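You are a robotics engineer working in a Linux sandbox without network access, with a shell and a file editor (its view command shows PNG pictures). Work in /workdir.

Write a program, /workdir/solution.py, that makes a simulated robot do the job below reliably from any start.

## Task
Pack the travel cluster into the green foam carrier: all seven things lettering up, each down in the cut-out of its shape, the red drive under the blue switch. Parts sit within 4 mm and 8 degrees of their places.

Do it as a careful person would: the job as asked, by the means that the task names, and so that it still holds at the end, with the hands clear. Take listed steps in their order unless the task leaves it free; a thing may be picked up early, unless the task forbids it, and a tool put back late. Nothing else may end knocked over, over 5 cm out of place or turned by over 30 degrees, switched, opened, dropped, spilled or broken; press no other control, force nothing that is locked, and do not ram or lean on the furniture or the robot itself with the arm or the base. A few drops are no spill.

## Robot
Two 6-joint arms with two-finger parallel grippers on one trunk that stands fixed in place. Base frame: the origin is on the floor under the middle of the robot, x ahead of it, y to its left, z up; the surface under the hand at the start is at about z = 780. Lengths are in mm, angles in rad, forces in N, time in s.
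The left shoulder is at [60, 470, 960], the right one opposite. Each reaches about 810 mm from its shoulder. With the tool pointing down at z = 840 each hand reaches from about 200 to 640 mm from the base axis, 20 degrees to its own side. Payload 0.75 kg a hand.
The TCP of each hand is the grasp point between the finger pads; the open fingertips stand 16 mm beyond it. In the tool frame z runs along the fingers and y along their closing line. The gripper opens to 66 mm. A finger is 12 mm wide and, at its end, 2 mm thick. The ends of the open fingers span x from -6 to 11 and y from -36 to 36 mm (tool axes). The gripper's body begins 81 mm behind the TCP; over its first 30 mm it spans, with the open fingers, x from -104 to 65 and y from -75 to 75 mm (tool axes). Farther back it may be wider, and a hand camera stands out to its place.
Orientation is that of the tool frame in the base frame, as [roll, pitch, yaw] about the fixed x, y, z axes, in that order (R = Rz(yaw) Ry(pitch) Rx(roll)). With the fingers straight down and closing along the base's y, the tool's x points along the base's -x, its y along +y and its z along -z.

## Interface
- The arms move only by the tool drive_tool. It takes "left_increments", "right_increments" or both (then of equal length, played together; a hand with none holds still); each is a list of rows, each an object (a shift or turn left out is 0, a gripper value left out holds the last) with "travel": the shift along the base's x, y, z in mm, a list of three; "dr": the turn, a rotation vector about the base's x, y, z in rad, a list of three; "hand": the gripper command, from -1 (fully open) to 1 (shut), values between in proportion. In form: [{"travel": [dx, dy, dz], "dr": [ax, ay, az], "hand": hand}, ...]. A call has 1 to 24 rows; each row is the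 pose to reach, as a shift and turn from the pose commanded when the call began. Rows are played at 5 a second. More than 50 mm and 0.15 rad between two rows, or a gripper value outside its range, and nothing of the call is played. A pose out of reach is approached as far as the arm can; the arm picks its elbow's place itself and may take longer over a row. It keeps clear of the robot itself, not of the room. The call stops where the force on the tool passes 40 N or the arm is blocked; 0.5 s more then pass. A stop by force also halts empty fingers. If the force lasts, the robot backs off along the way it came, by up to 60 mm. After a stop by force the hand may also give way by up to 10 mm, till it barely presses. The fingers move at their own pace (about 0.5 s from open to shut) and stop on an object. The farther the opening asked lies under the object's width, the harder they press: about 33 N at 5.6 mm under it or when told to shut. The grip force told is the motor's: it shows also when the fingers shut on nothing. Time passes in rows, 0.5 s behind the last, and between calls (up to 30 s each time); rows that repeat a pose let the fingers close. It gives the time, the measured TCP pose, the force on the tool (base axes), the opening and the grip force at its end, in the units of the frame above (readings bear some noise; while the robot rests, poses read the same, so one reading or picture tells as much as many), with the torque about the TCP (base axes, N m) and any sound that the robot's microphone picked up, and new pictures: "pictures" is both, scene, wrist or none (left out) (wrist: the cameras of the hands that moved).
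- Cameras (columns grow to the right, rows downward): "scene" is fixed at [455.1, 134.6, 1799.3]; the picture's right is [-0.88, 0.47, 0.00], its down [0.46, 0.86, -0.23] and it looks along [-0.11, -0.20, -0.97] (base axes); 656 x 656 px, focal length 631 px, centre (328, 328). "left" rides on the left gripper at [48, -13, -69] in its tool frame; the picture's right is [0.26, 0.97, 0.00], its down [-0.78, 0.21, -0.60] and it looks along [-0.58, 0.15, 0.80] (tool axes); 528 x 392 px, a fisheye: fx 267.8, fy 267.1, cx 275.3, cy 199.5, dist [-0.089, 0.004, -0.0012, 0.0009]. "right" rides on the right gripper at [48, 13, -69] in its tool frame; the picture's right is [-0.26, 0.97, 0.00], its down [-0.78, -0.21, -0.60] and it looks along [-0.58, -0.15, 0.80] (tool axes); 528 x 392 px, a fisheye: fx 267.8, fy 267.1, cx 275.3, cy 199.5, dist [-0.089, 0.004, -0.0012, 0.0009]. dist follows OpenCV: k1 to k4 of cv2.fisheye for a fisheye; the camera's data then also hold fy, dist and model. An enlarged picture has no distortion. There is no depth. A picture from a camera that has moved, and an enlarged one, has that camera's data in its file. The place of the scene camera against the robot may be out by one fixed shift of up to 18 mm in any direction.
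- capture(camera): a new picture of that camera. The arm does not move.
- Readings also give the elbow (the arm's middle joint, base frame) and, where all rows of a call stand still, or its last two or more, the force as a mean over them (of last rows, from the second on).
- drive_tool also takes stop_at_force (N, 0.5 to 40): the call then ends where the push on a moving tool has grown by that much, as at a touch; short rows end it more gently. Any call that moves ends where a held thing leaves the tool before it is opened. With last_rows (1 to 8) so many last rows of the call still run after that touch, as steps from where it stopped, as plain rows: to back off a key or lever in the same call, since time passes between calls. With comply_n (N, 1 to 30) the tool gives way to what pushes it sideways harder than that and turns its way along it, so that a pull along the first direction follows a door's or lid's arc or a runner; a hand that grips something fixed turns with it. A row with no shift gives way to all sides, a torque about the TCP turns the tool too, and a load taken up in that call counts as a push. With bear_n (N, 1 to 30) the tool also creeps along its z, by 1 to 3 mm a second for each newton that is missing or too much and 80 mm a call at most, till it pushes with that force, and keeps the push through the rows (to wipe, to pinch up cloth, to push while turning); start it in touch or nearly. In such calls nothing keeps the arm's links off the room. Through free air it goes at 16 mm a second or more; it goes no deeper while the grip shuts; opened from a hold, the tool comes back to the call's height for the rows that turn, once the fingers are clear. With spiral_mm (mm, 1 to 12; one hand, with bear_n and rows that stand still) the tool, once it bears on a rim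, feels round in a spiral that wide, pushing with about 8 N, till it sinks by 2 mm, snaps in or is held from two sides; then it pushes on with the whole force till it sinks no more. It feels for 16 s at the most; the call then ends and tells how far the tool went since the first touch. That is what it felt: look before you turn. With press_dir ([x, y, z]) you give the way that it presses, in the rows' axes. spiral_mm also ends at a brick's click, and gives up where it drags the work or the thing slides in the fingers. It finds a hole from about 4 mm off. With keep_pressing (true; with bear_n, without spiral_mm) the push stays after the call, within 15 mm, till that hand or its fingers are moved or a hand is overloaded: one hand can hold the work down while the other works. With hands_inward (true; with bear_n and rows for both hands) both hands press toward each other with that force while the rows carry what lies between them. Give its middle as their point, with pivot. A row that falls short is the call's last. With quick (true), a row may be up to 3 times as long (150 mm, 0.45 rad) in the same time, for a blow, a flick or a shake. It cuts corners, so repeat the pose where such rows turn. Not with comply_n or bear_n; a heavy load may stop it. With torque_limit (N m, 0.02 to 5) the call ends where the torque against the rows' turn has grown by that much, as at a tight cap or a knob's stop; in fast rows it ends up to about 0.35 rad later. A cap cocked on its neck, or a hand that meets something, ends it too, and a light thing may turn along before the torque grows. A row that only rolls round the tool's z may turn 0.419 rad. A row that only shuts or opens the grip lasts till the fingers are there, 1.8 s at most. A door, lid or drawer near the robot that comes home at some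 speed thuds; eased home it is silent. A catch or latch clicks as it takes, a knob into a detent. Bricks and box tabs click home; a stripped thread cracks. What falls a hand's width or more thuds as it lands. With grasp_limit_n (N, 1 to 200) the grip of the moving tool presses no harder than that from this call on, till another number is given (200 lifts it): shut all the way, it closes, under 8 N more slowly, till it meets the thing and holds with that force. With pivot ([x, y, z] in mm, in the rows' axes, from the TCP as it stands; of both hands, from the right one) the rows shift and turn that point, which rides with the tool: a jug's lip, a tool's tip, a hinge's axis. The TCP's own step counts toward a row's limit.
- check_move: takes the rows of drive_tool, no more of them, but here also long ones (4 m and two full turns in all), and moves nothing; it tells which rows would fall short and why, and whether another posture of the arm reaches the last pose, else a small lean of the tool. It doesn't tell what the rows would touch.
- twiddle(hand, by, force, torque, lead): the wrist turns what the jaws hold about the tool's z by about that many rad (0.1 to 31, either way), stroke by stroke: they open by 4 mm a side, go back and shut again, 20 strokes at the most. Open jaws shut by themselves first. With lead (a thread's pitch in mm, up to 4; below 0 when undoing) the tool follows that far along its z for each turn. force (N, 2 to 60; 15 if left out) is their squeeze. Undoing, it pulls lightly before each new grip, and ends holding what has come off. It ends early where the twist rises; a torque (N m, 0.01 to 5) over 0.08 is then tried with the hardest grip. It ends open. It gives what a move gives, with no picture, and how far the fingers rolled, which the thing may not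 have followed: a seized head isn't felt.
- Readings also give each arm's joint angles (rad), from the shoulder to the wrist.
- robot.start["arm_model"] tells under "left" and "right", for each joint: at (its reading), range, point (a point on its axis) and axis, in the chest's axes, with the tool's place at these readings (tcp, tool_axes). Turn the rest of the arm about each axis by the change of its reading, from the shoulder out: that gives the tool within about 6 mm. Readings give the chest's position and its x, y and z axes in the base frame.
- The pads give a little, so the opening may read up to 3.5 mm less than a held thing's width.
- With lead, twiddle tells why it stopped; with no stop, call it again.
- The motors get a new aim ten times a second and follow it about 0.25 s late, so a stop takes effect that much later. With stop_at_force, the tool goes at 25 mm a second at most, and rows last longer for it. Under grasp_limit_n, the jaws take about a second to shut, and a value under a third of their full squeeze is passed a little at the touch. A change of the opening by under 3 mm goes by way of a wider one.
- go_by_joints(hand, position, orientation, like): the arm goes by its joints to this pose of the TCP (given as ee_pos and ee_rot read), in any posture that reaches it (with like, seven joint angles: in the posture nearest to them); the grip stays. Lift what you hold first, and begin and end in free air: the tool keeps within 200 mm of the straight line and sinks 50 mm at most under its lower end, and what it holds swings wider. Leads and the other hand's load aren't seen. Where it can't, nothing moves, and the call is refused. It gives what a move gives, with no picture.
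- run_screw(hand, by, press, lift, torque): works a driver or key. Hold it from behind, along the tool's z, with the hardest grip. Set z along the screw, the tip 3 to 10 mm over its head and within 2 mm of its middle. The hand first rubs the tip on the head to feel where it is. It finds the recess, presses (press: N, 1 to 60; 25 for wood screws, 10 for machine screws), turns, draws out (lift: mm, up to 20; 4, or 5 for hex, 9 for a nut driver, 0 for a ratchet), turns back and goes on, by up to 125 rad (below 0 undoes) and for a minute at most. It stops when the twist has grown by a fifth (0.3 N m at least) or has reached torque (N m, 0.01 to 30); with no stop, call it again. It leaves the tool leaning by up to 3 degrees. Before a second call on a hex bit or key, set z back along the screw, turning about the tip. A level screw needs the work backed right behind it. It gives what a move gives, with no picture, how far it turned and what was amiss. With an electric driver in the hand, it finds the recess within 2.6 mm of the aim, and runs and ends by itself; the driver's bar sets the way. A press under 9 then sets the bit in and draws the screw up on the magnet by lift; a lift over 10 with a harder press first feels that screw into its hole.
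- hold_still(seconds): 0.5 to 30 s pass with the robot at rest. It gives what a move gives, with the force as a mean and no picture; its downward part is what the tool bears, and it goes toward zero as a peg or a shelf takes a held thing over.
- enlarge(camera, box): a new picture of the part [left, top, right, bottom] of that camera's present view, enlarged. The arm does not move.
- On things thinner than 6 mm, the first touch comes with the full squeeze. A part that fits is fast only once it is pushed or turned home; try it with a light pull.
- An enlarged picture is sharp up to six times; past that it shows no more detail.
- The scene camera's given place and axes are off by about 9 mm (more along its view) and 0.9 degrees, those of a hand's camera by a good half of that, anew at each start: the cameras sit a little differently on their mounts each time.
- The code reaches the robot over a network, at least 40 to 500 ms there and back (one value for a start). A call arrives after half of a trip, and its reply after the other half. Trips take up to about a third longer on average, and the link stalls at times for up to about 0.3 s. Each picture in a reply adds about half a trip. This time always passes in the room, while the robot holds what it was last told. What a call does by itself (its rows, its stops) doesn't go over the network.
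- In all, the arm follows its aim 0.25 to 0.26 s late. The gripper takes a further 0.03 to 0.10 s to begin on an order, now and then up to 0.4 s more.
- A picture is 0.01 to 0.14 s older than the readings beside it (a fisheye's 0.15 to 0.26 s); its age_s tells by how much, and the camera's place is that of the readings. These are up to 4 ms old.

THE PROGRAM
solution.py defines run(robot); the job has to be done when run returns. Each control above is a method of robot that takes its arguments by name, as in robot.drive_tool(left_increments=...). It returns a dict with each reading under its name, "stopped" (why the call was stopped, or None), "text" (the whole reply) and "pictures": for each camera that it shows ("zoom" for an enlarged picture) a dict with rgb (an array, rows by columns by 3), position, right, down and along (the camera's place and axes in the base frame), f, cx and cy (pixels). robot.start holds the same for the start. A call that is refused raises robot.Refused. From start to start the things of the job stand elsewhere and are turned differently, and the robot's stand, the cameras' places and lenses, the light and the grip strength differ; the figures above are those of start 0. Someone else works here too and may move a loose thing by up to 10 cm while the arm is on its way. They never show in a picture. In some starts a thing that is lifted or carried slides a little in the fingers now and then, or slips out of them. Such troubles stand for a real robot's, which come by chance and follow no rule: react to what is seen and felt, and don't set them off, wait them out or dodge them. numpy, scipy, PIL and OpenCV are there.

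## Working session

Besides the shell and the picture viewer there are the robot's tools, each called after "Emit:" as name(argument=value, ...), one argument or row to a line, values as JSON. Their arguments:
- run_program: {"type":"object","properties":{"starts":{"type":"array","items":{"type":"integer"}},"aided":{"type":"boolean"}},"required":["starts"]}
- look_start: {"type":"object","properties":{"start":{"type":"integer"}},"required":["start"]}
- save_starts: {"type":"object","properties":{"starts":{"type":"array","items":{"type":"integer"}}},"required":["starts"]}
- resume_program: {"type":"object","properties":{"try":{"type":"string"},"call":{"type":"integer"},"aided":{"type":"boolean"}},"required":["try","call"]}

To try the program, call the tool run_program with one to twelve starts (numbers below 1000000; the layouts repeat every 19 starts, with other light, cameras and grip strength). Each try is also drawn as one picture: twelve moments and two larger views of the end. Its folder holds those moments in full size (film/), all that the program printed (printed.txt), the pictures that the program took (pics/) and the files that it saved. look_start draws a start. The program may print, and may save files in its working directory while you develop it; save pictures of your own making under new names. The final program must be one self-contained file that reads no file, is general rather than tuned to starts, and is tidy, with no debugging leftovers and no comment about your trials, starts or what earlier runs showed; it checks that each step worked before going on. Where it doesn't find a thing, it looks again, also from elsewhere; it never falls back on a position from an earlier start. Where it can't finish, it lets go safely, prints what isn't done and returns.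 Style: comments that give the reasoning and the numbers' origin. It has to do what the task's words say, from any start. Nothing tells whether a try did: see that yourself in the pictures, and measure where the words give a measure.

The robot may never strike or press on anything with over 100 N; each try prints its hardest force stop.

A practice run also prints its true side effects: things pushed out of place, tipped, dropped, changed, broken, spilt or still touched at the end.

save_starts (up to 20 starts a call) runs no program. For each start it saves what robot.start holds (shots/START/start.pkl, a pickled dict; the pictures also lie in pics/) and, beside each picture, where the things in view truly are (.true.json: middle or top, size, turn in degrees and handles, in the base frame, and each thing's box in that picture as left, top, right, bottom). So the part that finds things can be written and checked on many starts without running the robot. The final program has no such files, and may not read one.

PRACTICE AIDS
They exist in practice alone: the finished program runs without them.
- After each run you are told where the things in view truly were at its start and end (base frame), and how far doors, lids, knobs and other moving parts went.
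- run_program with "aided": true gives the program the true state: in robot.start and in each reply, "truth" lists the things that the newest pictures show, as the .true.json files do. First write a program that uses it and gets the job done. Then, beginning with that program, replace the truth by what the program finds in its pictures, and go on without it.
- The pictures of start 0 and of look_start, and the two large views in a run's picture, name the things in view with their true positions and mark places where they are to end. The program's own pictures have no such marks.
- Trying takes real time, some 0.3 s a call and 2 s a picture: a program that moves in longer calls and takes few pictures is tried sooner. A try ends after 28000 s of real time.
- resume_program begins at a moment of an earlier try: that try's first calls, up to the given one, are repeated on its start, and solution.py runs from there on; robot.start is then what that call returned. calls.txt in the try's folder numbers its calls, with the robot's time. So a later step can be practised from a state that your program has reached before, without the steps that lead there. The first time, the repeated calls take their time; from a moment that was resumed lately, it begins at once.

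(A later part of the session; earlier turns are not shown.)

```bash
cd /workdir/dev; cat parts/10_base.py parts/20_things.py parts/40_arm.py parts/50_hand.py
```

```text
import copy
import itertools
from collections import Counter, namedtuple
from functools import partial

import cv2
import numpy as np
from scipy.ndimage import gaussian_filter
from scipy.spatial import ConvexHull, cKDTree
from scipy.spatial.transform import Rotation

DEG = np.pi / 180
UP = np.array([0.0, 0.0, 1.0])


# ---------------------------------------------------------------- poses (4 x 4 matrices, mm)

def pose(rot, place):
    m = np.zeros(np.shape(rot)[:-2] + (4, 4))
    m[..., :3, :3], m[..., :3, 3], m[..., 3, 3] = rot, place, 1
    return m


def inverse(m):
    return np.linalg.inv(m)


def apply(m, points):
    """Points given in the frame(s) m, in the frame that m is given in."""
    place = m[:3, 3] if m.ndim == 2 else m[..., None, :3, 3]
    return np.asarray(points, float) @ np.swapaxes(m[..., :3, :3], -1, -2) + place


def turn(vector):
    return cv2.Rodrigues(np.asarray(vector, float))[0]


def about(axis, angle):
    """The turn(s) about the x (0), y (1) or z (2) axis."""
    rot = np.zeros(np.shape(angle) + (3, 3))
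    a, b = (axis + 1) % 3, (axis + 2) % 3
    rot[..., axis, axis] = 1
    rot[..., a, a] = rot[..., b, b] = np.cos(angle)
    rot[..., b, a], rot[..., a, b] = np.sin(angle), -np.sin(angle)
    return rot


def turn_vector(rot):
    return Rotation.from_matrix(rot).as_rotvec()


def level(x, y, z, yaw=0.0):
    return pose(about(2, yaw), [x, y, z])


def shifted(m, by):
    return pose(m[..., :3, :3], m[..., :3, 3] + by)


def raised(m, by):
    return shifted(m, UP * by)


def yaw_of(m):
    return np.arctan2(m[..., 1, 0], m[..., 0, 0])


def tilt_of(m):
    return np.arccos(np.clip(m[2, 2], -1, 1))


def wrap(angle, period=2 * np.pi):
    return (angle + period / 2) % period - period / 2


def norm(v):
    return np.linalg.norm(v, axis=-1)


def unit(v):
    return v / (norm(v)[..., None] + 1e-12)


def difference(a, b):
    """Shift and turn that take pose b to pose a, in the axes that both are given in."""
    return np.r_[a[:3, 3] - b[:3, 3], turn_vector(a[:3, :3] @ b[:3, :3].T)]


def between(a, b, share):
    step = difference(b, a) * share
    return pose(turn(step[3:]) @ a[:3, :3], a[:3, 3] + step[:3])


class Trouble(Exception):
    """A step did not work; the hands are in a state from which the job can go on."""


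class Stopped(Trouble):
    """The robot ended a move early, for a force or a block."""


# ---------------------------------------------------------------- the things and the carrier
# All sizes were measured in close pictures. A thing's frame lies in the middle of its underside,
# x along its length; the carrier's frame lies in the middle of the foam's top.

TABLE = 780.0
FOAM_TOP = TABLE + 34
FOAM = np.array([334.0, 154.0])
CLEARANCE = 1.2                  # between a thing and each wall of its cut-out
PROUD = 11.0                     # how far the packed things stand over the foam


def rounded_ring(length, width, radius, z):
    arcs = np.linspace(0, np.pi / 2, 12 if radius > 10 else 5)
    ring = []
    for quarter, signs in enumerate([(1, 1), (-1, 1), (-1, -1), (1, -1)]):
        angles = arcs + quarter * np.pi / 2
        middle = (np.array([length, width]) / 2 - radius) * signs
        ring.append(middle + radius * np.c_[np.cos(angles), np.sin(angles)])
    ring = np.vstack(ring)
    return np.c_[ring, np.full(len(ring), z)]


class Kind:
    """A kind of thing: a box with rounded upright edges and a 1 mm bevel."""

    def __init__(self, name, colour, size, radius):
        self.name, self.colour, self.size = name, colour, np.array(size, float)
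        self.length, self.width, self.height = self.size
        self.radius, self.round = radius, 2 * radius == self.width
        # The turn about the vertical after which it fits its cut-out again.
        self.period = np.pi / 8 if self.round else np.pi / 2 if self.length == self.width else np.pi
        self.like_turns = pose(about(2, np.arange(0, 2 * np.pi - 0.01, self.period)), 0)
        self.hull = np.vstack([
            rounded_ring(self.length - 2 * bevel, self.width - 2 * bevel, radius - bevel, z)
            for bevel, z in [(1, 0), (0, 1), (0, self.height - 1), (1, self.height)]])


DRIVE = Kind("red drive", "red", (72, 44, 16), 5)
SWITCH = Kind("blue switch", "blue", (94, 56, 23), 4)
NODE = Kind("white node", "white", (80, 38, 22), 7)
BATTERY = Kind("orange battery", "orange", (97, 24, 24), 4)
CHARGER = Kind("black charger", "black", (44, 44, 28), 5)
AERIAL = Kind("yellow aerial", "yellow", (50, 50, 23), 25)
CARRIER = Kind("carrier", "foam", (342, 162, FOAM_TOP - TABLE), 2)


class Pocket:
    """A cut-out: its rim and its floor as poses of the thing in the carrier's frame."""

    def __init__(self, kind, x, y, yaw=0.0, rim=0.0, top=PROUD):
        self.kind = kind
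        self.rim = level(x, y, rim, yaw)
        self.floor = level(x, y, top - kind.height, yaw)
        self.size = kind.size[:2] + 2 * CLEARANCE


DRIVE_POCKET = Pocket(DRIVE, 20, 24, rim=-12, top=-13)     # it is cut into the floor of the next
SWITCH_POCKET = Pocket(SWITCH, 20, 24)
POCKETS = [DRIVE_POCKET, SWITCH_POCKET, Pocket(NODE, -131, 0, np.pi / 2), Pocket(NODE, -71, 0, np.pi / 2),
           Pocket(BATTERY, 20, -50), Pocket(CHARGER, 120, -37), Pocket(AERIAL, 120, 34)]
NOTCH = np.array([28.0, 76.0])   # the finger room across the switch's cut-out


def along_edges(corners, step):
    """Evenly spread points on a closed line, and its direction at each."""
    ahead = np.roll(corners, -1, 0) - corners
    ends = np.r_[0, np.cumsum(norm(ahead))]
    marks = np.arange(step / 2, ends[-1], step)
    side = np.searchsorted(ends, marks, "right") - 1
    return corners[side] + unit(ahead[side]) * (marks - ends[side])[:, None], unit(ahead[side])


def foam_edges():
    """Points on the edges of the foam's top, and at each the way off the foam."""
    (a, b), (c, d) = SWITCH_POCKET.size / 2, NOTCH / 2
    half = np.array([(a, -b, 0), (a, b, 0), (c, b, 0), (c, d, 0), (-c, d, 0), (-c, b, 0)])
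    rings = [rounded_ring(*FOAM, 0, 0)[::-1], apply(SWITCH_POCKET.rim, np.vstack([half, -half]))]
    for pocket in POCKETS[2:]:
        radius = pocket.size[0] / 2 if pocket.kind.round else 0
        rings.append(apply(pocket.rim, rounded_ring(*pocket.size, radius, 0)))
    points, ahead = (np.vstack(part) for part in zip(*[along_edges(ring, 4.0) for ring in rings]))
    return points, np.cross(UP, ahead)


FOAM_EDGES = foam_edges()


# ---------------------------------------------------------------- the fingers
# Corners in the tool frame, y counted outward from the finger's inner face (from the hand cameras).

FINGERTIP = 16.0
FINGER_OUTLINE = np.array([(13.8, 13.3, -8), (9.3, 1.7, 16), (9.3, 0, 16), (-0.8, 0, 16), (-11.7, 3, -15)])
FINGER_PARTS = [np.vstack([FINGER_OUTLINE, [(-0.8, 1.7, 16), (-9.7, 14, -9), (15, 3, -15)]]),
                np.array([(x, y, z) for x, y, z in
                          [(-12, 3, -15), (-10, 14, -8), (-11, 24, -12), (-14, 30, -24), (-26, 36, -55),
                           (-26, 5, -55), (15, 3, -15), (14, 14, -8), (15, 24, -12), (17, 30, -24),
                           (22, 36, -55), (22, 5, -55)]])]


def finger(points, side, opening):
    return (points + [0, opening / 2, 0]) * [1, side, 1]


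# ---------------------------------------------------------------- the arms

JOINTS = [0, 1, 3, 4, 5, 6]      # the third of the seven readings is no joint on these arms
FULL_OPENING = 66.0
TRAVEL_HEIGHT = FOAM_TOP + 45    # packed things stand 11 mm proud, and long moves sag up to 17 mm
# A joint that breaks loose from its friction slips on by about twice this (rad), so smaller
# corrections are not worth making.
SLIP = np.array([1.0, 2.0, 2.0, 3.0, 3.0, 3.0]) * 1e-3


class Chain:
    """The arm's kinematics: it swings, pitches at shoulder and elbow, and has a ball wrist.

    The lengths come from the model that the robot gives."""

    def __init__(self, model, chest):
        at, points = np.array(model["at"])[JOINTS], apply(chest, np.array(model["point"])[JOINTS])
        self.limits = np.array(model["range"])[JOINTS]
        self.sense = np.sign(model["axis"][0][2])     # the left arm counts swing and rolls clockwise
        self.shoulder = points[1]
        upper = (points[2] - points[1]) @ about(2, self.sense * at[0])
        self.crank = np.arctan2(upper[0], upper[2]) - at[1]
        self.upper, self.fore = norm(upper), norm(points[4] - points[2])
        self.hand = norm(apply(chest, model["tcp"]) - points[4])

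    def forward(self, angles):
        swing, shoulder, elbow, twist, bend, roll = angles
        upper = about(2, self.sense * swing) @ about(1, shoulder + self.crank)
        fore = upper @ about(1, elbow - self.crank)
        hand = fore @ about(2, self.sense * twist) @ about(1, bend) @ about(2, self.sense * roll)
        return pose(hand, self.shoulder + (self.upper * upper + self.fore * fore + self.hand * hand)[:, 2])

    def wrist(self, m):
        """The wrist's middle for tool pose(s) m, from the shoulder."""
        return m[..., :3, 3] - self.hand * m[..., :3, 2] - self.shoulder

    def bearing(self, m):
        wrist = self.wrist(m)
        return np.arctan2(wrist[..., 1], wrist[..., 0])

    def solve(self, m):
        """The joint angles for tool pose(s) m, elbow up; beyond reach, those of the stretched arm."""
        wrist, a, b = self.wrist(m), self.upper, self.fore
        span = np.clip(norm(wrist), 20, a + b - 1)
        upper = np.arctan2(norm(wrist[..., :2]), wrist[..., 2]) - np.arccos((a * a + span ** 2 - b * b) / (2 * a * span))
        elbow = np.arccos((span ** 2 - a * a - b * b) / (2 * a * b))
        hand = about(1, -upper - elbow) @ about(2, -self.bearing(m)) @ m[..., :3, :3]
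        return np.stack([self.sense * self.bearing(m), upper - self.crank, elbow + self.crank,
                         self.sense * np.arctan2(hand[..., 1, 2], hand[..., 0, 2]),
                         np.arccos(np.clip(hand[..., 2, 2], -1, 1)),
                         self.sense * np.arctan2(hand[..., 2, 1], -hand[..., 2, 0])], -1)

    def slack(self, m):
        """How far pose(s) m are from the end of the arm's reach (mm; a joint's degree counts as 3).

        The wrist also has to stay bent, or its two rolls would spin against each other."""
        angles = self.solve(m)
        room = np.minimum(angles - self.limits[:, 0], self.limits[:, 1] - angles).min(-1)
        room = np.minimum(room, angles[..., 4] - 10 * DEG)
        return np.minimum(self.upper + self.fore - 2 - norm(self.wrist(m)), 3 * room / DEG)

    def heading(self, m):
        """The way along the ground that the hand's camera faces, counted on through the roll's range."""
        rough = self.bearing(m) - self.sense * self.solve(m)[5]
        return rough + wrap(np.arctan2(-m[0, 1], m[1, 1]) - rough)

    def path(self, begin, end, step):
        """Joint angles from pose to pose, easing in and out, about `step` mm apart.

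        The wrist goes straight, which keeps it in reach, and the hand turns about the vertical
        the way that its roll allows."""
        headings, wrists = [self.heading(m) for m in (begin, end)], [self.wrist(m) for m in (begin, end)]
        leans = [about(2, -heading) @ m[:3, :3] for heading, m in zip(headings, (begin, end))]
        spin, tilt = headings[1] - headings[0], turn_vector(leans[1] @ leans[0].T)
        count = max(norm(wrists[1] - wrists[0]) / step, (abs(spin) + norm(tilt)) / min(0.11, step / 100))
        even = np.linspace(0, 1, int(count * 1.25) + 2)[1:]
        out = []
        for share in even - 0.04 * np.sin(2 * np.pi * even):
            rot = about(2, headings[0] + spin * share) @ turn(tilt * share) @ leans[0]
            wrist = self.shoulder + wrists[0] + (wrists[1] - wrists[0]) * share
            angles = self.solve(pose(rot, wrist + self.hand * rot[:, 2]))
            roll = self.sense * (self.sense * angles[0] - headings[0] - spin * share)
            angles[5] = roll + wrap(angles[5] - roll)
            out.append(np.clip(angles, self.limits[:, 0] + 0.01, self.limits[:, 1] - 0.01))
        return out

    def play(self, angles):
        """How far each joint's aim has to lead it before it moves (rad, measured with slow ramps).

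        The shoulder's friction grows with the weight on it, so with the arm's stretch."""
        stretch = norm(self.wrist(self.forward(angles))[:2])
        return np.array([2.7, 2.0 + 0.027 * stretch, 5.0, 3.0, 3.0, 2.7]) * 1e-3


class Arm:
    """One arm. Its methods take and give true poses of the tool in the room."""

    def __init__(self, robot, side):
        self.robot, self.side = robot, side
        start = robot.start
        chest = pose(np.transpose(start["chest axes"]), start["chest position"])
        self.chain = Chain(start["arm_model"][side], chest)
        self.lag = np.zeros(6)            # how far each joint's aim is ahead of the joint
        self.height_error = 0.0           # true height less read height
        self.turn_error = np.zeros(3)     # the same for the turn, in axes that swing with the arm
        self.wood, self.mount_share = None, 0.0
        self.read(start)
        self.mount = inverse(self.reading) @ camera_pose(start["pictures"][side])
        self.given_mount = self.mount
        self.load, self.held = None, None     # the kind of thing in the fingers, and its pose there
        self.mark, self.sure = 0.0, 0.0       # its lettering when that pose was fitted; the fit's quality
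        self.view(start, empty=True)

    def read(self, reply):
        self.angles = np.array(reply[self.side + "_joint angles"])[JOINTS]
        self.reading = self.chain.forward(self.angles)
        self.opening = reply[self.side + "_grip_width"]

    def swing(self, m):
        return about(2, self.chain.bearing(m))

    def corrected(self, m, way):
        error = self.swing(m) @ turn(way * self.turn_error) @ np.swapaxes(self.swing(m), -1, -2)
        return raised(pose(error @ m[..., :3, :3], m[..., :3, 3]), way * self.height_error)

    @property
    def pose(self):
        return self.corrected(self.reading, 1)

    def as_read(self, m):
        return self.corrected(m, -1)

    def slack(self, m):
        return self.chain.slack(self.as_read(m))

    def rolls_round(self, begin, end):
        """Whether the end of the roll's range lies between two near poses, so that it has to go the long way."""
        begin, end = (self.chain.solve(self.as_read(m))[..., 5] for m in (begin, end))
        return np.abs(end - begin) > np.pi

    def correct(self, seen, height, yaw=None):
        """Learn the tool's true lean and height from a level thing just seen; gives its true pose."""
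        in_tool = inverse(self.pose) @ seen
        true = level(0, 0, height, yaw_of(seen) if yaw is None else yaw) @ inverse(in_tool)
        self.height_error = true[2, 3] - self.reading[2, 3]
        self.turn_error = self.swing(self.reading).T @ difference(true, self.reading)[3:]
        return self.pose @ in_tool

    def drive(self, aims, opening=None, **options):
        """Send the joints' aims one after the other, as rows of drive_tool."""
        aim = self.angles + self.lag
        poses = [self.chain.forward(aim)]
        for aim in aims:
            last, new = poses[-1], self.chain.forward(aim)
            step = difference(new, last)
            count = int(max(norm(step[:3]) / 49, norm(step[3:]) / 0.147)) + 1    # a row's limits
            poses += [between(last, new, (i + 1) / count) for i in range(count)]
        hand = {} if opening is None else {"hand": float(np.clip(1 - 2 * opening / FULL_OPENING, -1, 1))}
        for first in range(0, len(poses) - 1, 24):
            steps = [difference(m, poses[first]) for m in poses[first + 1:first + 25]]
            rows = [{"travel": step[:3].tolist(), "dr": step[3:].tolist(), **hand} for step in steps]
            reply = self.robot.drive_tool(**{self.side + "_increments": rows}, **options)
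            self.read(reply)
            if reply["stopped"]:
                self.lag = np.zeros(6)    # after a stop the robot aims at about where it stands
                raise Stopped(f"the {self.side} arm was stopped: {reply['stopped']}")
        self.lag = aim - self.angles
        return reply

    def go(self, *targets, step=8.0, opening=None, touching=False, aloft=False):
        """Move straight through poses. Each joint's aim leads it by its play, in the way it moves."""
        path = [self.angles]
        for before, target in zip((self.pose, *targets), targets):
            if self.slack(target) < 0 or (self.rolls_round(before, target) and not aloft):
                raise Trouble(f"the {self.side} arm does not reach there")
            path += self.chain.path(self.chain.forward(path[-1]), self.as_read(target), step)
        lead, run, aims = np.clip(self.lag / self.chain.play(self.angles), -1, 1), np.zeros(6), []
        for before, angles in zip(path, path[1:]):
            lead = np.clip(lead + (angles - before) / SLIP, -1, 1)
            run = np.where(np.sign(run) * (angles - before) > -1e-4, run, 0) + angles - before
            aims.append(angles + lead * self.chain.play(angles))
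        self.drive(aims, opening)
        if not touching:
            # In free air no joint trails its aim by more than its play, and one that has just slid
            # some way trails by just that. This keeps errors of the reckoning from adding up.
            play = self.chain.play(self.angles)
            self.lag = np.where(np.abs(run) > 0.025, lead * play, np.clip(self.lag, -play, play))

    def travel(self, target, opening=None):
        """Go to a pose over everything. A load stays low, so that it doesn't fall far if it slips."""
        points = hand_points(self.opening)
        if self.load:
            points = np.vstack([points, apply(self.held, self.load.hull)])
        over = [raised(m, max(0, TRAVEL_HEIGHT - apply(m, points)[:, 2].min())) for m in (self.pose, target)]
        self.go(*[m for m in over if self.slack(m) > 0], target, step=35, opening=opening, aloft=True)

    def park(self):
        """Beside the shoulder, where the scene camera sees past the arm."""
        aside = hand_pose(self.chain.shoulder * [1, 1.1, 1] + [160, 0, 140], 0, 0)
        if norm(self.miss(aside)[:3]) > 40:
            self.travel(aside, FULL_OPENING)

    def miss(self, target):
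        """What is left to go to a pose: the shift of the fingertips, and the turn."""
        tips = pose(np.eye(3), [0, 0, FINGERTIP])
        return difference(target @ tips, self.pose @ tips)

    def settle(self, target, tolerance, tries=4):
        """Step toward a pose till it is met within the tolerance (3 in mm, 3 in rad)."""
        for _ in range(tries):
            if (np.abs(self.miss(target)) < tolerance).all():
                break
            self.go(target, step=8.0)

    def haul(self, *targets):
        """Move through poses against friction, under which the soft joints trail by up to 45 mm."""
        self.go(*targets, step=9, touching=True)
        for _ in range(2):
            if norm(self.miss(targets[-1])[:2]) > 7:
                missing = wrap(self.chain.solve(self.as_read(targets[-1])) - self.angles)
                self.drive([self.angles + self.lag + missing * share for share in np.linspace(0, 1, 7)[1:]])
        self.go(self.pose)     # the pull ends before the fingers open

    def grip(self, opening, **options):
        self.drive([self.angles + self.lag] * 2, opening, **options)

    def let_go(self, by):
        """Open just a little, as neighbours and foam are near, and draw back along the fingers."""
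        self.load = None
        self.grip(min(self.opening + by, FULL_OPENING))
        back = backed(self.pose, 45)
        self.go(back if self.slack(back) > 0 else shifted(back, -20 * unit(self.chain.wrist(back))), step=12)

    def look(self, empty=False):
        """A picture of the hand camera. It is up to 0.26 s old, so the arm stands still first."""
        return self.view(self.drive([self.angles + self.lag], pictures="wrist"), empty)

    def view(self, reply, empty):
        """The reply's picture less the fingers. Empty fingers also show where the camera sits."""
        view = View(reply["pictures"][self.side], self.pose @ self.mount, self.wood)
        self.wood = view.wood
        if empty and self.mount_share < 0.9:
            tool, share, _ = fit_fingers(view, view.pose @ inverse(self.given_mount), self.opening)
            if share > max(0.6, self.mount_share):
                self.mount, self.mount_share = inverse(tool) @ view.pose, share
                view.pose = self.pose @ self.mount
        return view.without([apply(self.pose, finger(part, side, self.opening))
                             for part in FINGER_PARTS for side in (-1, 1)])


# ---------------------------------------------------------------- the hand's poses and its room

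PAD = np.array([4.2, 0, FINGERTIP])    # the middle between the fingertips, in the tool frame
# From enlarged side views: a finger from the tip up (z, thickness, least x, greatest x), then the
# front edges of the fingers' rail, of the housing on the hand's back and of the camera.
FINGER_PROFILE = [(16, 2, -1, 9), (11, 4, -3, 10), (6, 7, -4, 11), (0, 10, -7, 12), (-8, 13, -10, 14),
                  (-20, 19, -14, 16), (-40, 28, -21, 20)]
FINGER_SKIN = np.array([(x, y, z) for z, thick, *xs in FINGER_PROFILE for x in xs for y in (0, thick)])
BODY = np.array([(x, y, -78) for x in (-24, 34) for y in (-77, -50, 50, 77)]
                + [(x, y, z) for x, z in [(-104, -92), (-85, -98), (60, -68)] for y in np.linspace(-28, 28, 5)])


def hand_points(opening):
    return np.vstack([finger(FINGER_SKIN, side, opening) for side in (-1, 1)] + [BODY])


def hand_pose(point, heading, lean):
    """The tool with its fingertips at a point, leaning about the line that they close along.

    With a lean below 0 the wrist goes the way that the camera faces, and the camera comes to look
    from straight above; the other way it soon sees too little of what lies under the hand."""
    rot = about(2, heading) @ about(1, -lean) @ np.diag([-1.0, 1, -1])
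    return pose(rot, point - rot @ PAD)


def backed(m, by):
    return shifted(m, -by * m[..., :3, 2])


def pinch(top, depth, heading, lean):
    """The tool round the middle of a top face, the 10 mm wide tips reaching `depth` under it."""
    return backed(hand_pose(top, heading, lean), -(depth - 5 * abs(np.sin(lean))) / np.cos(lean))


def grip_on(kind, lean):
    """The tool in a thing's frame. The cut-outs leave no finger room, so only what stays above
    them is held: 10 mm, or 8 mm of the drive, which goes in under the foam's top."""
    return pinch(UP * kind.height, 8 if kind is DRIVE else 10, 0.0, lean)


def opening_for(width):
    return min(width + 16, FULL_OPENING)


def hook_tilts(kind):
    """The slopes along and across a thing that put the far ends of its edges 8 mm higher."""
    return np.array([0, 18 * DEG]) if kind.round else np.minimum(8 / kind.size[:2], 16 * DEG)


def low_corners(kind):
    return np.array([(0, 1), (0, -1)] if kind.round else [(1, 1), (1, -1), (-1, 1), (-1, -1)])


def hooked(kind, corner, inset, depth, share):
    """A thing over its cut-out with one lower corner `depth` down in it and `inset` off the walls.

    The arms stop about 2 mm off their aim, more than the clearance. Tilted (share 1), the corner
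    enters although the rest still overhangs, and the walls then lead the thing to its place."""
    half, rise = kind.size[:2] / 2, hook_tilts(kind) * np.array(share)
    rot = turn([-corner[1] * rise[1], corner[0] * rise[0], 0])
    return pose(rot, np.r_[corner * (half + CLEARANCE - np.array(inset)), -depth] - rot @ np.r_[corner * half, 0])


def upright(kind, seen):
    """A seen pose set level about its top's middle."""
    return level(*(apply(seen, UP * kind.height) - UP * kind.height), yaw_of(seen))


def gap_to(points, kind, at):
    """How far each set of points (..., n, 3) stays beside or above a level thing at pose(s) `at`."""
    local = apply(inverse(at), points)
    beside = norm(np.maximum(np.abs(local[..., :2]) - kind.size[:2] / 2 + kind.radius, 0)) - kind.radius
    return np.maximum(beside, local[..., 2] - kind.height).min(-1, initial=99)


def footprint(kind):
    return along_edges(rounded_ring(kind.length, kind.width, kind.radius, 0), 10.0)[0]


def slanted_grips(kind):
    """(cost, tool, opening): grips that only straddle a thing, and so reach farther than a square one.

    The fingers may meet it askew and off its middle, and one may be higher than the other."""
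    ends = max(kind.length / 2 - 20, 0)
    for lean, skew, roll, along, opening in itertools.product(
            (0, -20, -30, -38), range(-40, 41, 10), range(-18, 19, 6), (-ends, 0, ends),
            (opening_for(kind.width), FULL_OPENING)):
        tool = pose(about(2, skew * DEG) @ about(0, roll * DEG), [along, 0, 0]) @ hand_pose(0, 0, lean * DEG)
        fingers = apply(tool, hand_points(opening)[:-len(BODY)]).reshape(2, -1, 3)
        lowest = fingers[..., 2].min(1)
        # The lower fingertip comes to 2 mm over the table, and the hand's middle to the thing's top.
        shift = UP * (2 - lowest.min())
        shift += about(2, skew * DEG)[:, 1] * np.tan(roll * DEG) * (0.8 * kind.height - shift[2])
        if lowest.max() + shift[2] < kind.height - 5 and gap_to(fingers + shift, kind, np.eye(4)).min() > 4:
            yield (roll / 6) ** 2 + (skew / 20) ** 2 + (lean / 25) ** 2 + abs(along) / 20, shifted(tool, shift), opening
```

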